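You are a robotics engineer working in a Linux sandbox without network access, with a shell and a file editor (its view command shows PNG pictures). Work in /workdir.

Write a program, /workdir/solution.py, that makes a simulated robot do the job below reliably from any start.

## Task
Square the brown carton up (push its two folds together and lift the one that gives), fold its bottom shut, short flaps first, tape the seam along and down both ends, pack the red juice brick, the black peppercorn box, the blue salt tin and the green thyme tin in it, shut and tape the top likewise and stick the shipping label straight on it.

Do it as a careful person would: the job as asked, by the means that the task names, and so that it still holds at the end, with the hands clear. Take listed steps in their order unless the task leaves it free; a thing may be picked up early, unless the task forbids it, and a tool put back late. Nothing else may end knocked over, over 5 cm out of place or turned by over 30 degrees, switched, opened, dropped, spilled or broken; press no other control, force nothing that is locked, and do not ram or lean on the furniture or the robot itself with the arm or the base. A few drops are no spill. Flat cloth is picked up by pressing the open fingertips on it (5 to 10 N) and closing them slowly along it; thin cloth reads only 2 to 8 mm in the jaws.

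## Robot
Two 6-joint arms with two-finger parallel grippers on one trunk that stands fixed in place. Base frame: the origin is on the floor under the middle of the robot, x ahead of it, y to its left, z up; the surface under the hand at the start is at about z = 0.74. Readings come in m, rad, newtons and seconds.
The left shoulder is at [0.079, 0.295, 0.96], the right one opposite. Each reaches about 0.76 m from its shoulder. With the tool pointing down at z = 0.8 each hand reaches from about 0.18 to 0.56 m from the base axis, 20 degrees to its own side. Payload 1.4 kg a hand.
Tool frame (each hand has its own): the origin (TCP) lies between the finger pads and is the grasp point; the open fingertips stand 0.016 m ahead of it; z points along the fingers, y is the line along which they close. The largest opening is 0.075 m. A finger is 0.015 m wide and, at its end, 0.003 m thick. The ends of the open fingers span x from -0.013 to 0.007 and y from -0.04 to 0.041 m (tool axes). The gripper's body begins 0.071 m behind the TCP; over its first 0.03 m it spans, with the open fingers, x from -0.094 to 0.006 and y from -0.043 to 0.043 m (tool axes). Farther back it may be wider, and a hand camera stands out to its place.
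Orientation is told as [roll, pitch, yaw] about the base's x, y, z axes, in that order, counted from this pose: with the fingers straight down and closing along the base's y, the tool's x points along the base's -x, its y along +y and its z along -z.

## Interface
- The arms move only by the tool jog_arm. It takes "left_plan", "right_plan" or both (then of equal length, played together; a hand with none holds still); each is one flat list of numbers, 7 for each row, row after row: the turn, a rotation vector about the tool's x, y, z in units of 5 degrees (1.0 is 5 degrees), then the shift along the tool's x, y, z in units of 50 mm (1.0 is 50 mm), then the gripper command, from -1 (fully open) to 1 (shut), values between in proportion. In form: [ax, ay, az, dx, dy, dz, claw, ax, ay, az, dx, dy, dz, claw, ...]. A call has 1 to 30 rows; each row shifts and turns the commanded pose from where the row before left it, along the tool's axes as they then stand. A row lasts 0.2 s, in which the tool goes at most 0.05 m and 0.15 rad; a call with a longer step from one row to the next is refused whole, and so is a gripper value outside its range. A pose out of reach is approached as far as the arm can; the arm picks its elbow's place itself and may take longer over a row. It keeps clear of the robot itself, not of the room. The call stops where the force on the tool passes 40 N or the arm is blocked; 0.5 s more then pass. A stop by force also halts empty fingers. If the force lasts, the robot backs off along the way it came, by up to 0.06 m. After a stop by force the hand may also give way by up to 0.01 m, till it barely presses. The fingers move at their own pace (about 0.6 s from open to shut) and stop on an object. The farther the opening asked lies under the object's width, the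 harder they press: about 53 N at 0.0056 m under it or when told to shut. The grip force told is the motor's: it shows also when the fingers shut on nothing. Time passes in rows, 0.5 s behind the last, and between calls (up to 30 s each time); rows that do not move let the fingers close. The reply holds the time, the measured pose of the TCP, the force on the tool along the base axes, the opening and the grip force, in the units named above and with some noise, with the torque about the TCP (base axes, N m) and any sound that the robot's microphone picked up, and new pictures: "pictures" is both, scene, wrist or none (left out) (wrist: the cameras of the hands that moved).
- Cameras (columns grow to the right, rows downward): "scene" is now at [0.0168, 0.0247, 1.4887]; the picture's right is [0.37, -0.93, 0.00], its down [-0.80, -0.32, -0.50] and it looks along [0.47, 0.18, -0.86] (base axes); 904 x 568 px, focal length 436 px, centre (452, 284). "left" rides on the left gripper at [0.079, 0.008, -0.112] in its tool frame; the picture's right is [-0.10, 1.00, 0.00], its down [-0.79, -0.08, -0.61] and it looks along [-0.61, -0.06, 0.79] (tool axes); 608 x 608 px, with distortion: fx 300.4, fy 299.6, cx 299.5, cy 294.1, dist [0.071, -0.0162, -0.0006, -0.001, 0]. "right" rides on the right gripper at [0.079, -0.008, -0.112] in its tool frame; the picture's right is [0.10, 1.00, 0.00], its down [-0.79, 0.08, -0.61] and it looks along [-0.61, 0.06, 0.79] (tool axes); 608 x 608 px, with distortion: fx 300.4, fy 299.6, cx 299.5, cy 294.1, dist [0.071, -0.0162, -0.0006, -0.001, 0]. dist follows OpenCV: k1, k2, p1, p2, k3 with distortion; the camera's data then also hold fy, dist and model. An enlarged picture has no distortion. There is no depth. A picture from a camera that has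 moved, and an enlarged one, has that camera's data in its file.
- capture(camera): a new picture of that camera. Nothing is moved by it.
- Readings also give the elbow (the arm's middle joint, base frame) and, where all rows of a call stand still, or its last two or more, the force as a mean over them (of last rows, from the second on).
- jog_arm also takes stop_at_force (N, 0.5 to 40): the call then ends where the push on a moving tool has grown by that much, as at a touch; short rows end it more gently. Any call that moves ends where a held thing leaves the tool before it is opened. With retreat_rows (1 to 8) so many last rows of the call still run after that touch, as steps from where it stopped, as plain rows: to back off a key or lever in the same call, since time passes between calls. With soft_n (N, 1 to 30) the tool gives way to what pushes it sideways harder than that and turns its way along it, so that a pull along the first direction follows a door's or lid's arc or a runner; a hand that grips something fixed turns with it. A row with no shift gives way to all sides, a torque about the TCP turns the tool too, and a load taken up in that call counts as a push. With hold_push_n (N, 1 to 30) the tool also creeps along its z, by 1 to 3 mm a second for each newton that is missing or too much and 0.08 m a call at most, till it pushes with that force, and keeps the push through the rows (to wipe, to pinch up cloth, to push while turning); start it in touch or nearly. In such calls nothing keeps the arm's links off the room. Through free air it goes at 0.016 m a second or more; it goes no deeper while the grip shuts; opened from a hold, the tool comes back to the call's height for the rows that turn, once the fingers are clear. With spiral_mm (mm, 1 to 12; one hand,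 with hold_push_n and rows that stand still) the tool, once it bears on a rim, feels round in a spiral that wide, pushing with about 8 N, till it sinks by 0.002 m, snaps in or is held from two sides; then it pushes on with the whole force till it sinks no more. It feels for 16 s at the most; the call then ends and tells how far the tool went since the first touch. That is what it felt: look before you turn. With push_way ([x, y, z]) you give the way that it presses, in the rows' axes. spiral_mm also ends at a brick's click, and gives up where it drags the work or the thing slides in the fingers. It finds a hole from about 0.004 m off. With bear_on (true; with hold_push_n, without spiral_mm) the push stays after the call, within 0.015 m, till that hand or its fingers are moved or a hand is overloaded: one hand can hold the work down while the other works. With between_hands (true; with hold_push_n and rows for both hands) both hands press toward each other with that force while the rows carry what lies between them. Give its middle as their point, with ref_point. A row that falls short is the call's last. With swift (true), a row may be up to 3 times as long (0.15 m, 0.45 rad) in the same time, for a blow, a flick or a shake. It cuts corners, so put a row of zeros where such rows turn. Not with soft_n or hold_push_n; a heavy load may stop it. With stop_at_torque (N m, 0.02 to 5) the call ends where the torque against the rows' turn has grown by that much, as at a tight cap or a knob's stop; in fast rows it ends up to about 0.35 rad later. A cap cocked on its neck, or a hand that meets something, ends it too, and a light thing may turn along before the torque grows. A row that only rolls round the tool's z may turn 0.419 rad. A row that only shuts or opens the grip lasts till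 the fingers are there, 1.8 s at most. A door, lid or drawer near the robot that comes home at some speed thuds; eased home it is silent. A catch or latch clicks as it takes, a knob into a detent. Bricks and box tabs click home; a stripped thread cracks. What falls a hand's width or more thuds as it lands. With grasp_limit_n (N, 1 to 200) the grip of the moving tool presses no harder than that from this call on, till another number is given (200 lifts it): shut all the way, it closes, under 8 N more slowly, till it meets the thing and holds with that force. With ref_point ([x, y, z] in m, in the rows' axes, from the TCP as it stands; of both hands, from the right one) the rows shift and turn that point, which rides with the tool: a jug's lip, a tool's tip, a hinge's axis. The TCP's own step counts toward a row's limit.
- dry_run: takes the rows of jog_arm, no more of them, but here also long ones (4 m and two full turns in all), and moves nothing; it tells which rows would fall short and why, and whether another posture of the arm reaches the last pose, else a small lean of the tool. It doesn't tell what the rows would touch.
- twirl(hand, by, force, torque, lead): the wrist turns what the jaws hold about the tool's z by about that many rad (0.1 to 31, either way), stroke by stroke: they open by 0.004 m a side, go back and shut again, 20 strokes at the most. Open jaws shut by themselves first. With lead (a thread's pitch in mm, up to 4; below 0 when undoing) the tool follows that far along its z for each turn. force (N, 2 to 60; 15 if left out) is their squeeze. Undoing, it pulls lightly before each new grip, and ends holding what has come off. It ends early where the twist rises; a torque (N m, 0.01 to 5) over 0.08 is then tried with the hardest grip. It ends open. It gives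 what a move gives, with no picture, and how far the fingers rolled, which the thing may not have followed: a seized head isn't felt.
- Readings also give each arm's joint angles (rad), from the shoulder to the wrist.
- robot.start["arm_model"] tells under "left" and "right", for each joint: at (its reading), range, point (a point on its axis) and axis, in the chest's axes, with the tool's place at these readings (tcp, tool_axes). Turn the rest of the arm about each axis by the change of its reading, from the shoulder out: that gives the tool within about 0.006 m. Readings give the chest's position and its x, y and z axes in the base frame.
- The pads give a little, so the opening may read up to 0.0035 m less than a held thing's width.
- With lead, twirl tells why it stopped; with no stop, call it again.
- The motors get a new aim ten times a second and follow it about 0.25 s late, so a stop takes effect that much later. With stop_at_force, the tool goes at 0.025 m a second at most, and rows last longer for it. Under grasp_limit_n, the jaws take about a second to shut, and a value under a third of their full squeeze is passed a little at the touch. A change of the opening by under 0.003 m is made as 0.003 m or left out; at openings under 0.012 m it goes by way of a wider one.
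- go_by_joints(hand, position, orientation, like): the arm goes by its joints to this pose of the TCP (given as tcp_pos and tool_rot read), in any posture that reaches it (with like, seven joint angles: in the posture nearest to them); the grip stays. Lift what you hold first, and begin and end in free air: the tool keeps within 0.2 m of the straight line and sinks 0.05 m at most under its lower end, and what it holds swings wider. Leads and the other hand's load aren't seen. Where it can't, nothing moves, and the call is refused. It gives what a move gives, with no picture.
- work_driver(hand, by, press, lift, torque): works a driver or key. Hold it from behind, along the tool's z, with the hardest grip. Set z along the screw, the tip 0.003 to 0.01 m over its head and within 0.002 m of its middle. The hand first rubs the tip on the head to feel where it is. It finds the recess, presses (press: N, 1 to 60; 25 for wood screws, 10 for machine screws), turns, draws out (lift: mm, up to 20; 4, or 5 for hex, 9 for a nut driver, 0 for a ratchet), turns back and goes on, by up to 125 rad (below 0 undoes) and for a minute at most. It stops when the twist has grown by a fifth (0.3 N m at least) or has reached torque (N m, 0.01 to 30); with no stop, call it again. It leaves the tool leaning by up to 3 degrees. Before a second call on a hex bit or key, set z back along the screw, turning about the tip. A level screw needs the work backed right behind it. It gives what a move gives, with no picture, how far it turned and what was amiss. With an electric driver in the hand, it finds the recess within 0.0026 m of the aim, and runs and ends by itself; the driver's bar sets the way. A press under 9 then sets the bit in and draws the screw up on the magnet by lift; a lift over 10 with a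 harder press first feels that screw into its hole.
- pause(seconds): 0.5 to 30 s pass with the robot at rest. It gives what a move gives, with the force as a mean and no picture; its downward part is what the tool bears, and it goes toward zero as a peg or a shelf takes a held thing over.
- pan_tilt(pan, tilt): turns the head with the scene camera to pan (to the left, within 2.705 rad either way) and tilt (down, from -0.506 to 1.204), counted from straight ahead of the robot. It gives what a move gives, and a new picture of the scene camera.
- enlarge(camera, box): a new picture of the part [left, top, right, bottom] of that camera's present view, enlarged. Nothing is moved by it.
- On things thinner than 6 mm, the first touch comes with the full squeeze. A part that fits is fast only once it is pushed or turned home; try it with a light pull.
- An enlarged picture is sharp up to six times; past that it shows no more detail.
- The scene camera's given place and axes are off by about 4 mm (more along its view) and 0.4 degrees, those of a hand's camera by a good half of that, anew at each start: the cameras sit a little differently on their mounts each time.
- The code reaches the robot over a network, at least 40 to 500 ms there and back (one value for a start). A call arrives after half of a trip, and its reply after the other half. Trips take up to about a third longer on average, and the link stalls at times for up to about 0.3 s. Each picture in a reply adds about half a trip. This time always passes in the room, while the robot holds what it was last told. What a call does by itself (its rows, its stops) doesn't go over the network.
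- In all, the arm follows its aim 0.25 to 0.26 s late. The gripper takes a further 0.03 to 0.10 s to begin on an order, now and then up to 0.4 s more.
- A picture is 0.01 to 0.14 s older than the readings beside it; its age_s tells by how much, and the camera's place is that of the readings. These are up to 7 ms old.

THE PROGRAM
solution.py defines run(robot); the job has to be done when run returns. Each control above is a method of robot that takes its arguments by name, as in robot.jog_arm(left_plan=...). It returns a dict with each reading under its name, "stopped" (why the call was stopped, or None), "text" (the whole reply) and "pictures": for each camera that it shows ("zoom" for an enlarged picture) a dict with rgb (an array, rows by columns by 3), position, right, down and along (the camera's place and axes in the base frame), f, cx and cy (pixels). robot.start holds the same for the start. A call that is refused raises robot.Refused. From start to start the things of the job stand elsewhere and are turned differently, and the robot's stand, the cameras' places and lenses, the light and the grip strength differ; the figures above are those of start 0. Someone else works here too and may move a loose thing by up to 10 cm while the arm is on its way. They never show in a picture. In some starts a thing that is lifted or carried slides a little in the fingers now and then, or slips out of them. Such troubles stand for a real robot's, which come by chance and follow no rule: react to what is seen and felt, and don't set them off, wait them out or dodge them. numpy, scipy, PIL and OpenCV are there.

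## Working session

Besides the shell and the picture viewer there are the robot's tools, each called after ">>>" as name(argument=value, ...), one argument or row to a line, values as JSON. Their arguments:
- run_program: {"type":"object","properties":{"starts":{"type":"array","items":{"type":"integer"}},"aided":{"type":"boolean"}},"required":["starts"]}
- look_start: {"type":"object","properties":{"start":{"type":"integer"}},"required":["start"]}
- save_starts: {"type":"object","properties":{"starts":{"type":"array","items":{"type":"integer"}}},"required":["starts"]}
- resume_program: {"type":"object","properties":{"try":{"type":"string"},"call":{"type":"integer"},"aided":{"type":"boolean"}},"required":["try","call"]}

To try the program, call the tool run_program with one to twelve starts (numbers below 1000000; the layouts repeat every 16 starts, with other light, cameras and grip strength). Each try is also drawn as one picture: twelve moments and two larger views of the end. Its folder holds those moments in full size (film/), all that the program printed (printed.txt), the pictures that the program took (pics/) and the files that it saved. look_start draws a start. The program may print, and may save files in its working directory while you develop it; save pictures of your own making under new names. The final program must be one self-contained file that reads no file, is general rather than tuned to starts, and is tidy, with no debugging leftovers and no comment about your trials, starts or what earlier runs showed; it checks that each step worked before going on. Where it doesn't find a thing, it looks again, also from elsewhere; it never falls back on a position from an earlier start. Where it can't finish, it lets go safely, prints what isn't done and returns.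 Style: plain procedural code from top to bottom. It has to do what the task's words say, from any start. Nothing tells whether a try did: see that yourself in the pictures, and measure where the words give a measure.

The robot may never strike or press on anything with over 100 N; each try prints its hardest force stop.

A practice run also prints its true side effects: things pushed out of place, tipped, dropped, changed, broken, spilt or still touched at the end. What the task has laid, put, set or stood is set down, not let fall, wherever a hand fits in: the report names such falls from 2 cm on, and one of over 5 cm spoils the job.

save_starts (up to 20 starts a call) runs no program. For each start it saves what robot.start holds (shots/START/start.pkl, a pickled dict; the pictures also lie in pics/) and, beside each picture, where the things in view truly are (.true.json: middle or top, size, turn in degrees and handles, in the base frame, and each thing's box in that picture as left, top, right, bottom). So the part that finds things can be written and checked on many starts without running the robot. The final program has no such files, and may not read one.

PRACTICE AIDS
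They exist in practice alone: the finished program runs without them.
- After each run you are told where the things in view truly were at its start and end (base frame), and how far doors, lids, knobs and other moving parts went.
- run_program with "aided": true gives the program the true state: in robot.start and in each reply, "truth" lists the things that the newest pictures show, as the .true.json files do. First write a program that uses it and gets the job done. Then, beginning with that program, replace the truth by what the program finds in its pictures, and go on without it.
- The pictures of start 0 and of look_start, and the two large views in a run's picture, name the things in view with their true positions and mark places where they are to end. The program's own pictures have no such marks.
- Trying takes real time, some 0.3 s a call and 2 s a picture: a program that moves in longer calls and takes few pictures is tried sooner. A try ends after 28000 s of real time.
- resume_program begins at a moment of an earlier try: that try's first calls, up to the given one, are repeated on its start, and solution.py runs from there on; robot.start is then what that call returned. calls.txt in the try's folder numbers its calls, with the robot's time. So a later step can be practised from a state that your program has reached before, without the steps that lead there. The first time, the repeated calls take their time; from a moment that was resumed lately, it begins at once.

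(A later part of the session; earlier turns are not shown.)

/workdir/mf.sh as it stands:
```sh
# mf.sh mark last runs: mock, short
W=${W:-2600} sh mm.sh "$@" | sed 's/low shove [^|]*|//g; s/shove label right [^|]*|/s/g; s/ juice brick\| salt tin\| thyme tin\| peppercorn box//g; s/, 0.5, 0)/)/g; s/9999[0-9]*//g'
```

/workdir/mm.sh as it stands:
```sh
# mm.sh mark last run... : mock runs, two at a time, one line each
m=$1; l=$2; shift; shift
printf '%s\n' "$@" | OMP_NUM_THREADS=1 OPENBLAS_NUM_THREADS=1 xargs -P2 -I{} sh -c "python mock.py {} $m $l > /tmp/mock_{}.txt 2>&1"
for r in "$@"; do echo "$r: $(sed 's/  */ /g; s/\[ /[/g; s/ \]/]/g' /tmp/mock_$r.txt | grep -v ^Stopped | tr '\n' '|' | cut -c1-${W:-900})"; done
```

```bash
cd /workdir && (sh mf.sh s1 99 123_start306 123_start290 > /tmp/mf.txt 2>&1 &) ; cat src/a_arm.py | sed '/^def search/,$d' | grep -v "# dev$"; cat mk.py
```

```text
import itertools
import re
import cv2
import numpy as np
from scipy.spatial.transform import Rotation
HANDS = ('left', 'right')
OTHER = {'left': 'right', 'right': 'left'}
TABLE = 0.74
D = np.pi / 180
S = {}
class Failed(Exception): pass
def V(*a): return np.array(a, float)
X, Y, Z = np.eye(3)
DOWN = np.diag([-1., 1., -1.])
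def norm(v): return np.linalg.norm(v, axis=-1)
def unit(v): return np.asarray(v, float) / norm(v)[..., None]
def expm(w): return cv2.Rodrigues(np.asarray(w, float))[0]
def logm(R): return Rotation.from_matrix(R).as_rotvec()
def rx(a): return expm(X * a)
def ry(a): return expm(Y * a)
def rz(a): return expm(Z * a)
def wrap(a): return (a + np.pi) % (2 * np.pi) - np.pi
def heading(v): return np.arctan2(v[1], v[0])
def level(a): return V(np.cos(a), np.sin(a), 0)
def axes(z, x):
    z = unit(z); x = unit(np.asarray(x, float) - np.dot(x, z) * z)
    return np.column_stack([x, np.cross(z, x), z])
def frame(R, p):
    T = np.eye(4); T[:3, :3] = R; T[:3, 3] = p
    return T
def inv(T): return frame(T[:3, :3].T, -T[:3, :3].T @ T[:3, 3])
def at(T, *p): return np.asarray(p[0] if len(p) == 1 else p, float) @ T[:3, :3].T + T[:3, 3]
def shifted(T, d): return frame(T[:3, :3], T[:3, 3] + d)
def between(a, b, t): return frame(a[:3, :3] @ expm(logm(a[:3, :3].T @ b[:3, :3]) * t), a[:3, 3] + (b[:3, 3] - a[:3, 3]) * t)
# ---- the arms; a pose is the frame of the fingertips
BASE = {'left': V(0.06, 0.3, 0.96), 'right': V(0.06, -0.3, 0.96)}
UPPER, FORE, FORE_BEND, LINK = 0.264, np.hypot(0.245, 0.06), np.arctan2(0.06, 0.245), 0.074
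TCP = V(0, 0, -0.016)
WRIST = V(-0.044, 0, -0.1823)
LOW = V(-2.58, -1.535, 0.035, -1.535, -1.535, -2.059)
HIGH = V(2.58, 2.059, 3.054, 1.535, 1.535, 2.059)
STIFF = V(80, 80, 80, 10, 10, 10)
SAG = 0.12
S['fix'] = {h: np.zeros(24) for h in HANDS}
def dot(a, b): return np.sum(a * b, -1)
def ideal_joints(hand, T):
    T = np.asarray(T); x, z = T[..., :3, 0], T[..., :3, 2]
    w = T[..., :3, 3] + T[..., :3, :3] @ WRIST - BASE[hand]
    turn = np.arctan2(w[..., 1], w[..., 0])
    out = np.stack([np.cos(turn), np.sin(turn), 0 * turn], -1)
    swing = np.arcsin(np.clip(dot(z, np.cross(Z, out)), -1, 1))
    dip = np.arctan2(-z[..., 2], dot(z, out))
    r, h = dot(w, out) - 0.02 - LINK * np.cos(dip), w[..., 2] + LINK * np.sin(dip)
    d = np.hypot(r, h)
    bend = np.arccos(np.clip((d * d - UPPER ** 2 - FORE ** 2) / (2 * UPPER * FORE), -1, 1))
    shoulder = np.arctan2(r, h) - np.arctan2(FORE * np.sin(bend), UPPER + FORE * np.cos(bend))
    x0 = -np.sin(dip)[..., None] * out - np.cos(dip)[..., None] * Z
    q = np.stack([turn, shoulder, bend + FORE_BEND, wrap(dip + np.pi / 2 - shoulder - bend - FORE_BEND), swing, np.arctan2(dot(np.cross(x0, x), z), dot(x0, x))], -1)
    return q, d
def ideal_links(hand, q):
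    q = np.asarray(q, float)[..., None]; c, s = np.cos, np.sin
    out = c(q[..., 0, :]) * X + s(q[..., 0, :]) * Y
    lean = lambda a: s(a) * out + c(a) * Z
    a = q[..., 1, :] + q[..., 2, :]; b = a + q[..., 3, :]
    shoulder = BASE[hand] + 0.02 * out
    elbow = shoulder + UPPER * lean(q[..., 1, :])
    f = elbow + FORE * lean(a - FORE_BEND); w = f + LINK * lean(b)
    z = lean(b) * c(q[..., 4, :]) + np.cross(Z, out) * s(q[..., 4, :]); x0 = lean(b + np.pi / 2)
    x = x0 * c(q[..., 5, :]) + np.cross(z, x0) * s(q[..., 5, :])
    T = np.zeros(q.shape[:-2] + (4, 4)); T[..., 3, 3] = 1
    T[..., :3, :3] = np.stack([x, np.cross(z, x), z], -1); T[..., :3, 3] = w - T[..., :3, :3] @ WRIST
    balls = [shoulder + (elbow - shoulder) * t for t in (0.5, 0.75, 1)] + [f - t * lean(a) for t in (0.22, 0.16, 0.11, 0.055, 0)] + [w - 0.062 * x0, (w + f) / 2 - 0.03 * x0]
    return T, np.stack(balls, -2)
ARM_RADII = V(0.06, 0.06, 0.05, 0.08, 0.045, 0.042, 0.04, 0.044, 0.04, 0.034)
def nudge(x): return frame(expm(x[:3]), x[3:])
def slack(q, fix):
    """How far the joints truly stand from their readings: a fixed part and the sag under the arm's weight."""
    a = q[..., 1] + q[..., 2]; b = a + q[..., 3]
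    wrist = 1.1 * np.sin(b); elbow = wrist + 4.4 * np.sin(a - FORE_BEND)
    load = np.stack([0 * a, elbow + 7.8 * np.sin(q[..., 1]), elbow, wrist, 0.43 * np.cos(b) * np.sin(q[..., 4]), 0 * a], -1)
    return fix[:6] + (SAG + fix[6:12]) * load / STIFF
def seat(hand, fix): return shifted(nudge(fix[12:18]), BASE[hand] - expm(fix[12:15]) @ BASE[hand])
def links(hand, q, fix=None):
    """True poses for joint readings, and the middles of the balls that cover the arm."""
    fix = S['fix'][hand] if fix is None else fix; q = np.asarray(q, float)
    T, arm = ideal_links(hand, q + slack(q, fix)); B = seat(hand, fix)
    return B @ T, at(B, arm)
def fk(hand, q): return links(hand, q)[0]
def ik(hand, T):
    """Joint readings for true poses, and how far (rad) they keep from the arm's limits."""
    q, d = ideal_joints(hand, inv(seat(hand, S['fix'][hand])) @ np.asarray(T)); q = q - slack(q - slack(q, S['fix'][hand]), S['fix'][hand])
    return q, np.minimum(np.minimum(q - LOW, HIGH - q).min(-1), (UPPER + FORE - d) * 10)
FINGER = np.array([(0.002, 0.001, -0.003, 0.003), (-0.008, 0.001, -0.003, 0.003), (0.001, 0.002, -0.016, 0.004), (-0.014, 0.002, -0.016, 0.004), (0, 0.003, -0.031, 0.005), (-0.022, 0.003, -0.031, 0.005),
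                   (-0.002, 0.007, -0.051, 0.008), (-0.02, 0.007, -0.051, 0.008), (-0.038, 0.007, -0.051, 0.008), (-0.058, 0.009, -0.066, 0.01), (-0.006, 0.014, -0.076, 0.014), (-0.04, 0.014, -0.076, 0.014), (-0.078, 0.012, -0.079, 0.013)])
PALM = np.array([(-0.044, 0, -0.182, 0.033), (-0.044, 0, -0.146, 0.031), (0.085, 0, -0.138, 0.02), (0.055, 0, -0.143, 0.013), (0.033, 0, -0.145, 0.012), (0.01, 0, -0.147, 0.012)]
                + [(x, y, -0.103, 0.017) for x in (-0.078, -0.044, -0.01) for y in (-0.028, 0, 0.028)])
RAIL = np.array([(-0.092, y, -0.088, 0.006) for y in (-0.046, 0.046)])
def hand_balls(width, held=None):
    one = FINGER + V(0, width / 2, 0, 0)
    return np.vstack([np.stack([one, one * V(1, -1, 1, 1)], 1).reshape(-1, 4), PALM] + ([] if held is None else [held]))
def balls(hand, q, width=None, fix=None):
    T, arm = links(hand, q, fix)
    b = hand_balls(S['width'][hand] if width is None else width, S['held'][hand] if fix is None else RAIL)
    return np.concatenate([b[:, :3] @ np.swapaxes(T[..., :3, :3], -1, -2) + T[..., None, :3, 3], arm], -2), np.r_[b[:, 3], ARM_RADII]
def carry(hand, T, b): S['held'][hand] = None if b is None else np.column_stack([at(T, b[:, :3]), b[:, 3]])
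def box(T, *size): return T, V(*size) / 2
def box_gap(b, P):
    d = np.abs((P - b[0][..., None, :3, 3]) @ b[0][..., :3, :3]) - b[1]
    return norm(np.maximum(d, 0)) + np.minimum(d.max(-1), 0)
# The robot keeps its arms out of this box, as they stand by their readings.
BODY = box(frame(np.eye(3), (0, 0, 0.8)), 0.318, 0.876, 0.19)
AS_READ = np.r_[np.zeros(6), np.full(6, -SAG), np.zeros(12)]
def off_body(hand, q, width=None):
    P, r = balls(hand, q, width, AS_READ)
    return (box_gap(BODY, P) - r).min(-1)
def gap(hand, q, width=None, touch=(), skip=(), tips=16, other=None, carton=None):
    """The least room (m) round the arm. The fingertips may touch the things in touch; those in skip don't count."""
    P, r = balls(hand, q, width); least = np.full(P.shape[:-2], 1.0)
    for name, boxes in {**S['things'], **({'carton': carton} if carton else {})}.items():
        if name in skip: continue
        k = tips if name in touch else 0
        for b in boxes: least = np.minimum(least, (box_gap(b, P[..., k:, :]) - r[k:]).min(-1))
    if 'arm' not in skip:
        O, o = balls(OTHER[hand], np.reshape([joints(OTHER[hand]), S['aim'][OTHER[hand]]] if other is None else other, (-1, 6))); O, o = O.reshape(-1, 3), np.tile(o, len(O))
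        d2 = dot(P, P)[..., None] + dot(O, O) - 2 * P @ O.T
        least = np.minimum(least, (np.sqrt(np.maximum(d2, 0)) - r[:, None] - o).min((-1, -2)) - S['apart'])
    n = len(r) - len(ARM_RADII)
    own = norm(P[..., :n, None, :] - P[..., None, n:n + 3, :]) - r[:n, None] - 0.05; shoulders = norm(P[..., :n, None, :] - np.array(list(BASE.values()))) - r[:n, None] - 0.068
    body = off_body(hand, q, width)
    return np.min([least, own.min((-1, -2)), shoulders.min((-1, -2)), body, 3 * body - 0.012], 0)
def jacobian(hand, q, point=V(0, 0, 0)):
    T = fk(hand, q + 1e-4 * np.vstack([np.zeros(6), np.eye(6)]))
    p = T[:, :3, 3] + T[:, :3, :3] @ point
    return np.hstack([p[1:] - p[0], logm(T[1:, :3, :3] @ T[0, :3, :3].T)]).T / 1e-4
def give(hand, q, force, point=V(0, 0, 0)):
    """How far the soft joints yield while the hand pushes with this force, short of where the robot deems the arm blocked."""
    J = jacobian(hand, q, point)[:3]; yielded = J.T @ force / STIFF
    return yielded * min(1, 0.1 / (norm(J @ yielded) + 1e-9))
def droop(hand, Q):
    """How far the joints yield under what the hand holds."""
    return np.array([give(hand, q, *S['load'][hand]) if S['load'][hand] else 0 * q for q in Q])
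def felt(hand, point=V(0, 0, 0)):
    q = joints(hand)
    return np.linalg.lstsq(jacobian(hand, q, point)[:3].T / STIFF[:, None], S['aim'][hand] - q, rcond=None)[0]
# ---- calls
def reading(hand):
    r = S['last']; R = Rotation.from_euler('xyz', r[hand + '_tool_rot']).as_matrix() @ DOWN
    return frame(R, r[hand + '_tcp_pos'] - R @ TCP)
def pose(hand): return fk(hand, joints(hand))
def tip(hand): return pose(hand)[:3, 3]
def joints(hand): return ideal_joints(hand, reading(hand))[0]
def opening(hand): return S['last'][hand + '_opening']
def begin(robot):
    S.update(robot=robot, last=robot.start, n=0, apart=0.005, missed=[], busy=[], heard='', adrift=set(), held={h: None for h in HANDS}, load={h: None for h in HANDS}, taken={h: None for h in HANDS}, rng=np.random.default_rng(0), head=np.zeros(6), at={}, kind={}, taped=np.zeros(2, bool))
    S['mount'] = {h: inv(reading(h)) @ camera_frame(robot.start['pictures'][h]) for h in HANDS if h in robot.start['pictures']}; S['size'] = 904, 568
    S['aim'], S['sent'] = [{h: joints(h) for h in HANDS} for _ in range(2)]
    S['width'] = {h: min(opening(h), 0.075) for h in HANDS}
    S['things'] = {'table': [box(frame(np.eye(3), (0.5, 0, TABLE - 0.1)), 3, 3, 0.2)], 'plate': [box(frame(np.eye(3), (0, 0, 0.87)), 0.314, 0.866, 0.05)],
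                   'mast': [box(frame(np.eye(3), (-0.04, 0, 1.25)), 0.08, 0.08, 0.7)]}
def call(name, **kw):
    try: r = getattr(S['robot'], name)(**kw)
    except S['robot'].Refused as error: raise Failed('the robot refuses: %s' % error)
    if 'left_tcp_pos' in r: S['last'] = r
    S['heard'] += ' '.join(re.findall('heard:(.*)', r['text']))
    return r
def note(hand, sent): S['sent'][hand] = sent; S['aim'][hand] = sent - droop(hand, [sent - droop(hand, [sent])[0]])[0]
def play(ways, speed=0.24, widths=None, shortfalls=0, **kw):
    """Send the arms' aims through lists of joint angles of equal length."""
    S['width'].update(widths or {})
    ways = {h: np.vstack([S['sent'][h], np.clip(w + droop(h, w), LOW + V(0, 0, 0.4, 0, 0, 0) + 0.02, HIGH - 0.02)]) for h, w in ways.items()}
    n = len(next(iter(ways.values()))); fine = np.linspace(0, n - 1, 8 * n - 7)
    along = lambda w, t: np.stack([np.interp(t, np.arange(n), c) for c in w.T], -1)
    cost = np.full(len(fine) - 1, 1e-6)
    for h, w in ways.items():
        Q = along(w, fine); T = fk(h, Q)
        turn = norm(logm(np.swapaxes(T[:-1, :3, :3], 1, 2) @ T[1:, :3, :3]))
        cost = np.max([cost, norm(np.diff(T[:, :3, 3] + T[:, :3, :3] @ TCP, axis=0)) / 0.2 / speed, turn / min(0.14, speed * 1.2), np.abs(np.diff(Q, axis=0)).max(1) / 0.2], 0)
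    total = np.r_[0, np.cumsum(cost)]
    times = np.interp(np.linspace(0, total[-1], int(np.ceil(total[-1] * 1.03)) + 1), total, fine)
    ways = {h: along(w, times) for h, w in ways.items()}
    for i in range(0, len(times) - 1, 30):
        plans = {}
        for h, w in ways.items():
            T = ideal_links(h, w[i:i + 31])[0] @ frame(np.eye(3), TCP); step = np.linalg.inv(T[:-1]) @ T[1:]
            claw = np.full(len(step), np.clip(1 - S['width'][h] / 0.0375, -1, 1))
            plans[h + '_plan'] = np.column_stack([logm(step[:, :3, :3]) / (5 * D), step[:, :3, 3] / 0.05, claw]).ravel().tolist()
        r = call('jog_arm', **plans, **kw)
        for h, w in ways.items(): note(h, w[i:i + 31][-1])
        if r['stopped'] or 'out of reach' in r['text']:
            bearing = {h: [S['aim'][h]] for h in HANDS if h not in ways and norm(felt(h)) > 3}
            row = min(i + int(re.search(r'row (\d+)', r['stopped'] or r['text'])[1]), len(times) - 1)
            for h in HANDS if r['stopped'] else ways: note(h, joints(h) if r['stopped'] else ways[h][row - bool(re.search(h + " hand out of reach.*robot's body", r['text']))]); S['adrift'].add(h)
            if 'left the tool' in r['text'] and all(S['held'][h] is None for h in ways):
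                if bearing: play(bearing)
                return play({h: w[row:] for h, w in ways.items()}, speed, **kw)
            short = re.search(r'short by ([\d.]+) m and ([\d.]+) rad', r['text'])
            if r['stopped'] or not short or float(short[1]) > 0.01 or float(short[2]) > 0.15 or shortfalls > 4:
                S['apart'] += 0.008 * ('other arm' in r['text'])
                raise Failed(r['stopped'] or 'out of reach')
            return play({h: w[row + 1:] for h, w in ways.items()}, speed, None, shortfalls + 1, **kw) if row + 1 < len(times) else r
    return r
def line(hand, poses, start=None, step=0.012):
    """Joint angles along straight lines through the poses."""
    way, a = [], fk(hand, S['aim'][hand]) if start is None else start
    for b in poses:
        n = int(max(norm(b[:3, 3] - a[:3, 3]) / step, norm(logm(a[:3, :3].T @ b[:3, :3])) / 0.08)) + 1
        way += [between(a, b, (k + 1) / n) for k in range(n)]; a = b
    q, m = ik(hand, way)
    return q
def go(hand, *poses, speed=0.1, width=None, **kw):
    return play({hand: line(hand, poses)}, speed, None if width is None else {hand: width}, **kw)
def jaws(hand, width, **kw): return play({hand: [S['aim'][hand]]}, widths={hand: width}, **kw)
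def bear(hand, T, force=0 * Z, point=0 * Z):
    """The aims with which the hand stands at these poses while it pushes with these forces, or with less where the aims would lie in the robot's body."""
    q = ik(hand, np.reshape(T, (-1, 4, 4)))[0]; aims = [a + np.outer(np.linspace(1, 0.4, 7), give(hand, a, f, point)) for a, f in zip(q, np.broadcast_to(force, (len(q), 3)))]
    return [Q[np.minimum(off_body(hand, Q), 0.004).argmax()] for Q in aims]
def push(hand, T, force, speed=0.06, point=0 * Z, **kw): return play({hand: bear(hand, T, force, point)}, speed, **kw)
def servo(hand, T, times=2, speed=0.06, limit=15):
    """Go to a pose, making up for what the joints lag, with no more than this force."""
    goal = ik(hand, T)[0]; off = S['aim'][hand] - joints(hand)
    for i in range(times):
        if i: off = S['aim'][hand] - goal + 0.9 * (goal - joints(hand))
        force = norm(np.linalg.lstsq(jacobian(hand, goal)[:3].T / STIFF[:, None], off, rcond=None)[0])
        play({hand: [goal + off * min(1, limit / (force + 1e-9))]}, speed)
def outreach(q):
    """How far the wrist keeps from the upright through the shoulder, where its poses no longer tell the arm's turn."""
    a = q[..., 1] + q[..., 2]
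    return 0.02 + UPPER * np.sin(q[..., 1]) + FORE * np.sin(a - FORE_BEND) + LINK * np.sin(a + q[..., 3])
def route(hand, a, b, room=0.025, **kw):
    """A free way through joint space from a to b; near its ends it may be as tight as they are."""
    ends = gap(hand, np.array([a, b]), **kw); rng = S['rng']
    def free(u, v):
        Q = np.linspace(u, v, int(np.abs(u - v).max() / 0.04) + 2)
        need = np.minimum(room, np.minimum(ends[0] - 0.002 + 0.05 * norm(Q - a), ends[1] - 0.002 + 0.05 * norm(Q - b)))
        return outreach(Q).min() > min(0.024, outreach(a), outreach(b)) - 0.002 and (gap(hand, Q, **kw) >= need).all()
    if free(a, b): return [b]
    trees = [[(a, None)], [(b, None)]]
    def trace(node): return [] if node is None else trace(node[1]) + [node[0]]
    for k in range(1200):
        one, two = trees[k % 2], trees[1 - k % 2]
        goal = np.clip(a + (b - a) * rng.random() + rng.normal(size=6) * rng.choice([0.2, 0.5, 1.0]) + V(0, -0.2, 0, 0, 0, 0), LOW + V(0.1, 0.8, 0.7, 0.1, 0.3, 0.1), HIGH - V(0.1, 0.1, 0.3, 0.1, 0.3, 0.1))
        near = min(one, key=lambda n: norm(n[0] - goal)); q = near[0] + (goal - near[0]) * min(1, 0.5 / norm(goal - near[0]))
        if not free(near[0], q): continue
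        one.append((q, near)); meet = min(two, key=lambda n: norm(n[0] - q))
        if free(q, meet[0]):
            way = trace(one[-1]) + trace(meet)[::-1]; way = way[::-1] if k % 2 else way
            for _ in range(30):
                way = [p for u, v in zip(way, way[1:]) for p in ([u, (u + v) / 2] if len(way) < 6 else [u])] + [b]
                i, j = sorted(rng.choice(len(way), 2, replace=False))
                if j > i + 1 and free(way[i], way[j]): way = way[:i + 1] + way[j:]
            return way[1:]
    if room > 0.005: return route(hand, a, b, room / 2.5, **kw)
    raise Failed('no free way for the %s hand' % hand)
def travel(hand, goal, width=None, speed=0.24, **kw):
    q = ik(hand, goal)[0] if np.ndim(goal) == 2 else goal
    wide = max(S['width'][hand], width or 0) if width is None or norm(q - S['aim'][hand]) < 0.8 else width
    play({hand: route(hand, S['aim'][hand], q, width=wide, **kw)}, speed, None if width is None else {hand: width})
    if hand in S['adrift']: settle(hand, S['sent'][hand]); S['adrift'].remove(hand)
def settle(hand, q):
    """Tell the robot outright where the hand is to stand, as rows only say how it moves."""
    T = ideal_links(hand, q)[0]; turn = Rotation.from_matrix(T[:3, :3] @ DOWN).as_euler('xyz')
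    call('go_by_joints', hand=hand, position=at(T, TCP).tolist(), orientation=turn.tolist(), like=list(S['last'][hand + '_joint angles'])); note(hand, q)
def ways(make, *ranges):
    """The lists of poses that make gives for all settings, and a small price for those that come later in their ranges."""
    index = list(itertools.product(*[range(len(r)) for r in ranges]))
    return np.array([make(*[r[i] for r, i in zip(ranges, k)]) for k in index]), np.sum(index, 1) * 3e-4, WHICH[-1]
def pick(hand, T, options, enough=0.02, force=None, **kw):
    """The best of these ways, laid into the frame T, and its room and reach as a share of enough; a force must not bend the wrist too far."""
    poses = T @ options[0]; q, m = ik(hand, poses)
    score = np.minimum(m.min(1) * 0.1, (1.5 - np.abs(np.diff(q, axis=1)).max((1, 2), initial=0)) * 0.1); ok = score > 0
    if ok.any(): score[ok] = np.minimum(score[ok], gap(hand, q[ok], **kw).min(1))
    if force is not None: score[ok] = np.minimum(score[ok], [0.07 * (0.22 - norm(force @ jacobian(hand, Q[len(Q) // 2])[:3] / STIFF)) for Q in q[ok]])
    score = np.minimum(score, enough) - ~ok; k = (score - options[1]).argmax()
    return poses[k], score[k] / enough
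def aim_axes(lean, toward, camera):
    """Fingers tilted by lean from straight down toward a heading, with the camera on the side of another heading."""
    return expm(level(toward - np.pi / 2) * lean) @ rz(camera + np.pi) @ DOWN
def tool(lean, toward, camera, *p):
    """A pose with the fingers tilted from straight down toward a heading, and the camera so far round from that heading, in degrees."""
    return frame(aim_axes(lean * D, toward * D, (toward + camera) * D), p[0] if len(p) == 1 else p)
def place(x, y, turn): return frame(rz(turn), V(x, y, TABLE))
CORNERS = np.array(list(itertools.product((-1, 1), repeat=3)), float)
GRID = np.array(list(itertools.product(np.linspace(-1, 1, 7), np.linspace(-1, 1, 5), [0])))
def clearance(boxes, own='carton'):
    """The least room between these boards and the other things."""
    P = np.vstack([at(T, GRID * half) for T, half in boxes])
    others = [b for name, group in S['things'].items() if name != own for b in group[name == 'table':]]
    O = np.vstack([at(T, CORNERS * half) for T, half in others])
    return min([box_gap(b, P).min() for b in others] + [box_gap(b, O).min() for b in boxes])
def inside(P):
    """How far these points keep from the table's edges."""
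    return (TOP[1][:2] - np.abs(at(inv(S['at']['table']), P)[..., :2])).min()
import sys,pickle,base64,zlib,glob
files=[a for a in sys.argv[1:] if a.endswith('.py')];rest=[a for a in sys.argv[1:] if not a.endswith('.py')]
src=''.join(open(f).read() for f in files)
if rest:
    d=glob.glob('runs/'+rest[0]+'*')[0];m=pickle.load(open(d+'/marks.pkl','rb'))[rest[1]]
    src+='\nSTATE=%r\n'%((rest[1],base64.b64encode(zlib.compress(m))),);print(d,'call',pickle.loads(m)[0]['n'])
open('solution.py','w').write(src)
```

```bash
cd /workdir && grep -n "WHICH\|options\[2\]\|S\['n'\]\|quiet\|\bP(\|\bloc(\|\bshow(\|\bmark(\|\bTR\b\|truth\|\blab(\|\bgun(\|versus(\|report(\|\bdraw(" src/[a-j]*.py | grep -v "# dev$" | cut -c1-220; sed -n '/^def crease_way/,/^def pinch_flap/p' src/f_fold.py; grep -n "^ *#" src/[a-j]*.py | grep -v "# ----" | cut -c1-170; grep -n "# dev$" src/a_arm.py | cut -c1-130; cat /tmp/mf.txt; python -c "import black" ; python -c "import autopep8"; python -c "import yapf"; python -c "import pyflakes"; python --version; sed -n '1,200p' src/b_see.py | grep -n "^def \|^[A-Z]" | cut -c1-110 | tr '\n' ' '
```

```text
src/a_arm.py:276:    return np.array([make(*[r[i] for r, i in zip(ranges, k)]) for k in index]), np.sum(index, 1) * 3e-4, WHICH[-1]
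src/e_gun.py:71:    g=truth().get('red tape gun');G=pose('right')@inv(S['grip']);E=inv(G)
src/e_gun.py:72:    P('   gun',tag,'off',(np.round(at(E,g['centre'])*1e3),round(g['yaw']-heading(G[:3,0])/D),g['tilt']) if g else None,'F',np.round(felt('right',at(inv(S['grip']),ROLLER)),1),'o',opening('right'))
src/i_label.py:59:    T = label_spot(); t = truth().get('shipping label')
src/i_label.py:60:    P('   label', tag, t and (np.round(at(inv(T), t['centre']), 3), round(t['yaw'] + 90 - heading(T[:3, 0]) / D), t['tilt'], t['foot_top_z']), 'tip', np.round(at(inv(T), tip('left')), 3), np.round(felt(
def crease_way(hand, K, flaps, i, other=None):
    """The best way for this hand to pinch an upper flap and turn it halfway in, and then to press a short flap down or to leave a long one."""
    end = upper_end(K); short = i % 2; first = [(a, -a, 0) for a in np.linspace(min(flaps[end, i] / D, 45), 54 if short else 58, 5 + 3 * (flaps[end, i] < -20 * D))]
    endings = PRESSES if short else [[(last, -last, 0)] for last in (74, 70, 66, 62)]
    def clear_of(T): return shifted(T, 0.042 * unit(unit(T[:3, 3] * V(1, 0, 1)) - T[:3, 2] / 2))
    def way(roll, side, camera, k):
        T = [on_flap(angle * D, pitch, roll, camera, side, 0.056, width) for angle, pitch, width in first + endings[k]]
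        return [clear_of(T[0])] + T + [shifted(T[-1], V(-0.02, 0, 0.075)) if short else clear_of(T[-1])]
    moving = stages([(K, S['skew'], turned(flaps, end, {i: angle * D})) for angle, *_ in [first[0], *first, *endings[0], [42 if short else 66]]])
    rolls, sides = (ROLLS + (60, -60), (0, 0.02, -0.02, 0.04, -0.04)) if short else ((70, -70, 65, -65, 60, -60, 50, -50, 40, -40), (0.088, -0.088, 0.078, -0.078))
    poses, prices, which = ways(way, rolls, sides, (90, -90), range(len(endings))); options = poses, prices + (not short) * 0.0012 * (np.arange(len(poses)) % 4), which
    return pick(hand, hinge(K, i), options, 0.012, width=0.035 if short else 0.01, touch=['carton'], tips=12, skip=['arm'] * (other is None), other=other, carton=moving)
def pinch_flap(hand, near, grip, width=0.04): travel(hand, near, width); go(hand, grip, speed=0.06); servo(hand, grip, limit=4); grab_flap(hand)
src/a_arm.py:110:# The robot keeps its arms out of this box, as they stand by their readings.
src/c_find.py:27:# For each kind: its colour, its height, its plates to scan for, its bodies, the turns to try, its obstacles.
src/e_gun.py:27:# The hand's poses in the gun's frame; in the first, which is for taping, the camera is on the roller's side.
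src/f_fold.py:87:# How a pinched short flap goes on under the outer finger from half shut: its angle, the fingers' pitch and their opening.
src/h_pack.py:27:# A grasp is the fingers' lean, their place along the item and their twist; the awkward ones only serve to move an item.
src/h_pack.py:52:    # The fingers come and go farther back where the label's free end sticks out over them.
src/h_pack.py:59:    # Fingers that lean back and aside at once bear unevenly on the thing's upper edge, and turn it.
src/h_pack.py:86:# About where the carton will stand open for packing.
src/h_pack.py:182:# The items' red and blue against their green, as logarithms, beyond those of the card.
161:    S['n'] += 1  # dev
166:    truth()  # dev
191:        extra = [l for l in r['text'].split('\n') if not l.startswith(('t:', 'left_', 'right_', 'chest', 'head', 'stops so far
192:        P('#%d t=%.1f' % (S['n'], r['t']), ' | '.join('%s p=%s F=%s o=%.4f' % (h[0], tip(h), np.round(felt(h), 1), opening(h))
194:            P('!!', r['stopped'], *[(np.round(w[i], 2), np.round(w[min(i + int(re.search(r'row (\d+)', r['stopped'] or r['text
198:            P('   ft', *[S['last'][h + '_ft_force'] for h in HANDS])  # dev
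215:    if m.min() < 0: P('UNREACHABLE', hand, q[m.argmin()], m.min())  # dev
260:    P('TROUBLE route', np.round(a, 2), np.round(b, 2), ends, why(hand, fk(hand, np.array([a, b])), 0.02, **kw), [f.name for f 
271:    P('sync', hand, np.round(felt(hand), 1), S['last']['t'], S['last']['text'][:150])  # dev
275:    WHICH.append([[r[i] for r, i in zip(ranges, k)] for k in index])  # dev
284:    if not S.get('quiet'): P('  chose', hand, options[2][k], round(score[k], 4), why(hand, poses[k], enough, **kw))  # dev
307:    quiet = S.get('quiet'); S['quiet'] = True  # dev
315:    S['quiet'] = quiet  # dev
316:    if not quiet: P('  search', np.round(best[2], 2), 'price %.2f' % (best[2] - best[0]))  # dev
Python 3.13.15
2:CYLINDER = np.array([level(a * D) + z * Z for a in range(0, 360, 20) for z in (-1, 1)]) 3:HUES = {'white': V(0, 0, 0.2), 'bright': V(0.4, 0.4, 0.2), 'grey': V(-0.9, 0, 1.2), 'red': V(0.18, -0.24, 0) 4:def solids(boxes, form=CORNERS): return [(T, form * half) for T, half in boxes] 5:def camera_frame(p): return frame(Rotation.from_matrix(np.column_stack([p['right'], p['down'], p['along']])) 6:def picture(p): 11:def pixel(pic, P, T=None): 14:def sample(image, uv, border=0): 17:def paint(pic, bodies): 24:def hide(pic, P, r): 30:def view(camera, p): 44:def look(camera): return view(camera, call('capture', camera=camera)['pictures'][camera]) 45:def turn_head(pan, tilt=1.0): 48:def close_up(point, half): 55:def tone(pic, name): 62:def outline(pic, bodies, step=4): 78:def edges(pic, image, uv, normal, reach): 88:def solve(misfit, x, spread, scale, times=3): 95:def fit_outline(pics, colour, shape, x, spread, reaches, camera=lambda x, pic: pic['T'], part=0.85): 110:def slid(T, x): 113:def scan(pics, colour, plates, spots, turns, margin): 127:def refine(pics, colour, bodies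, T, slack, part=0.85): 132:def spread_over(T, half, step): Traceback (most recent call last):
  File "<string>", line 1, in <module>
    import black
ModuleNotFoundError: No module named 'black'
Traceback (most recent call last):
  File "<string>", line 1, in <module>
    import autopep8
ModuleNotFoundError: No module named 'autopep8'
Traceback (most recent call last):
  File "<string>", line 1, in <module>
    import yapf
ModuleNotFoundError: No module named 'yapf'
Traceback (most recent call last):
  File "<string>", line 1, in <module>
    import pyflakes
ModuleNotFoundError: No module named 'pyflakes'
```

```bash
cd /workdir; cat /tmp/mf.txt | tail -40; wc -l src/*; cat b.sh; cat mk.py; cat mf.sh
```

```text
   317 src/a_arm.py
   134 src/b_see.py
   189 src/c_find.py
   273 src/d_square.py
    72 src/e_gun.py
   222 src/f_fold.py
   110 src/g_tape.py
   209 src/h_pack.py
    60 src/i_label.py
    86 src/i_room.py
    43 src/j_run.py
    49 src/z_dev.py
  1764 total
# b.sh [last step] [run mark]
L=${1:-99}; [ $# -gt 0 ] && shift; python mk.py src/*.py "$@"; sed -i "s/^LAST = 99/LAST = $L/" solution.py; python -m pyflakes solution.py 2>/dev/null; python -c "import solution"
import sys,pickle,base64,zlib,glob
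files=[a for a in sys.argv[1:] if a.endswith('.py')];rest=[a for a in sys.argv[1:] if not a.endswith('.py')]
src=''.join(open(f).read() for f in files)
if rest:
    d=glob.glob('runs/'+rest[0]+'*')[0];m=pickle.load(open(d+'/marks.pkl','rb'))[rest[1]]
    src+='\nSTATE=%r\n'%((rest[1],base64.b64encode(zlib.compress(m))),);print(d,'call',pickle.loads(m)[0]['n'])
open('solution.py','w').write(src)
# mf.sh mark last runs: mock, short
W=${W:-2600} sh mm.sh "$@" | sed 's/low shove [^|]*|//g; s/shove label right [^|]*|/s/g; s/ juice brick\| salt tin\| thyme tin\| peppercorn box//g; s/, 0.5, 0)/)/g; s/9999[0-9]*//g'
```

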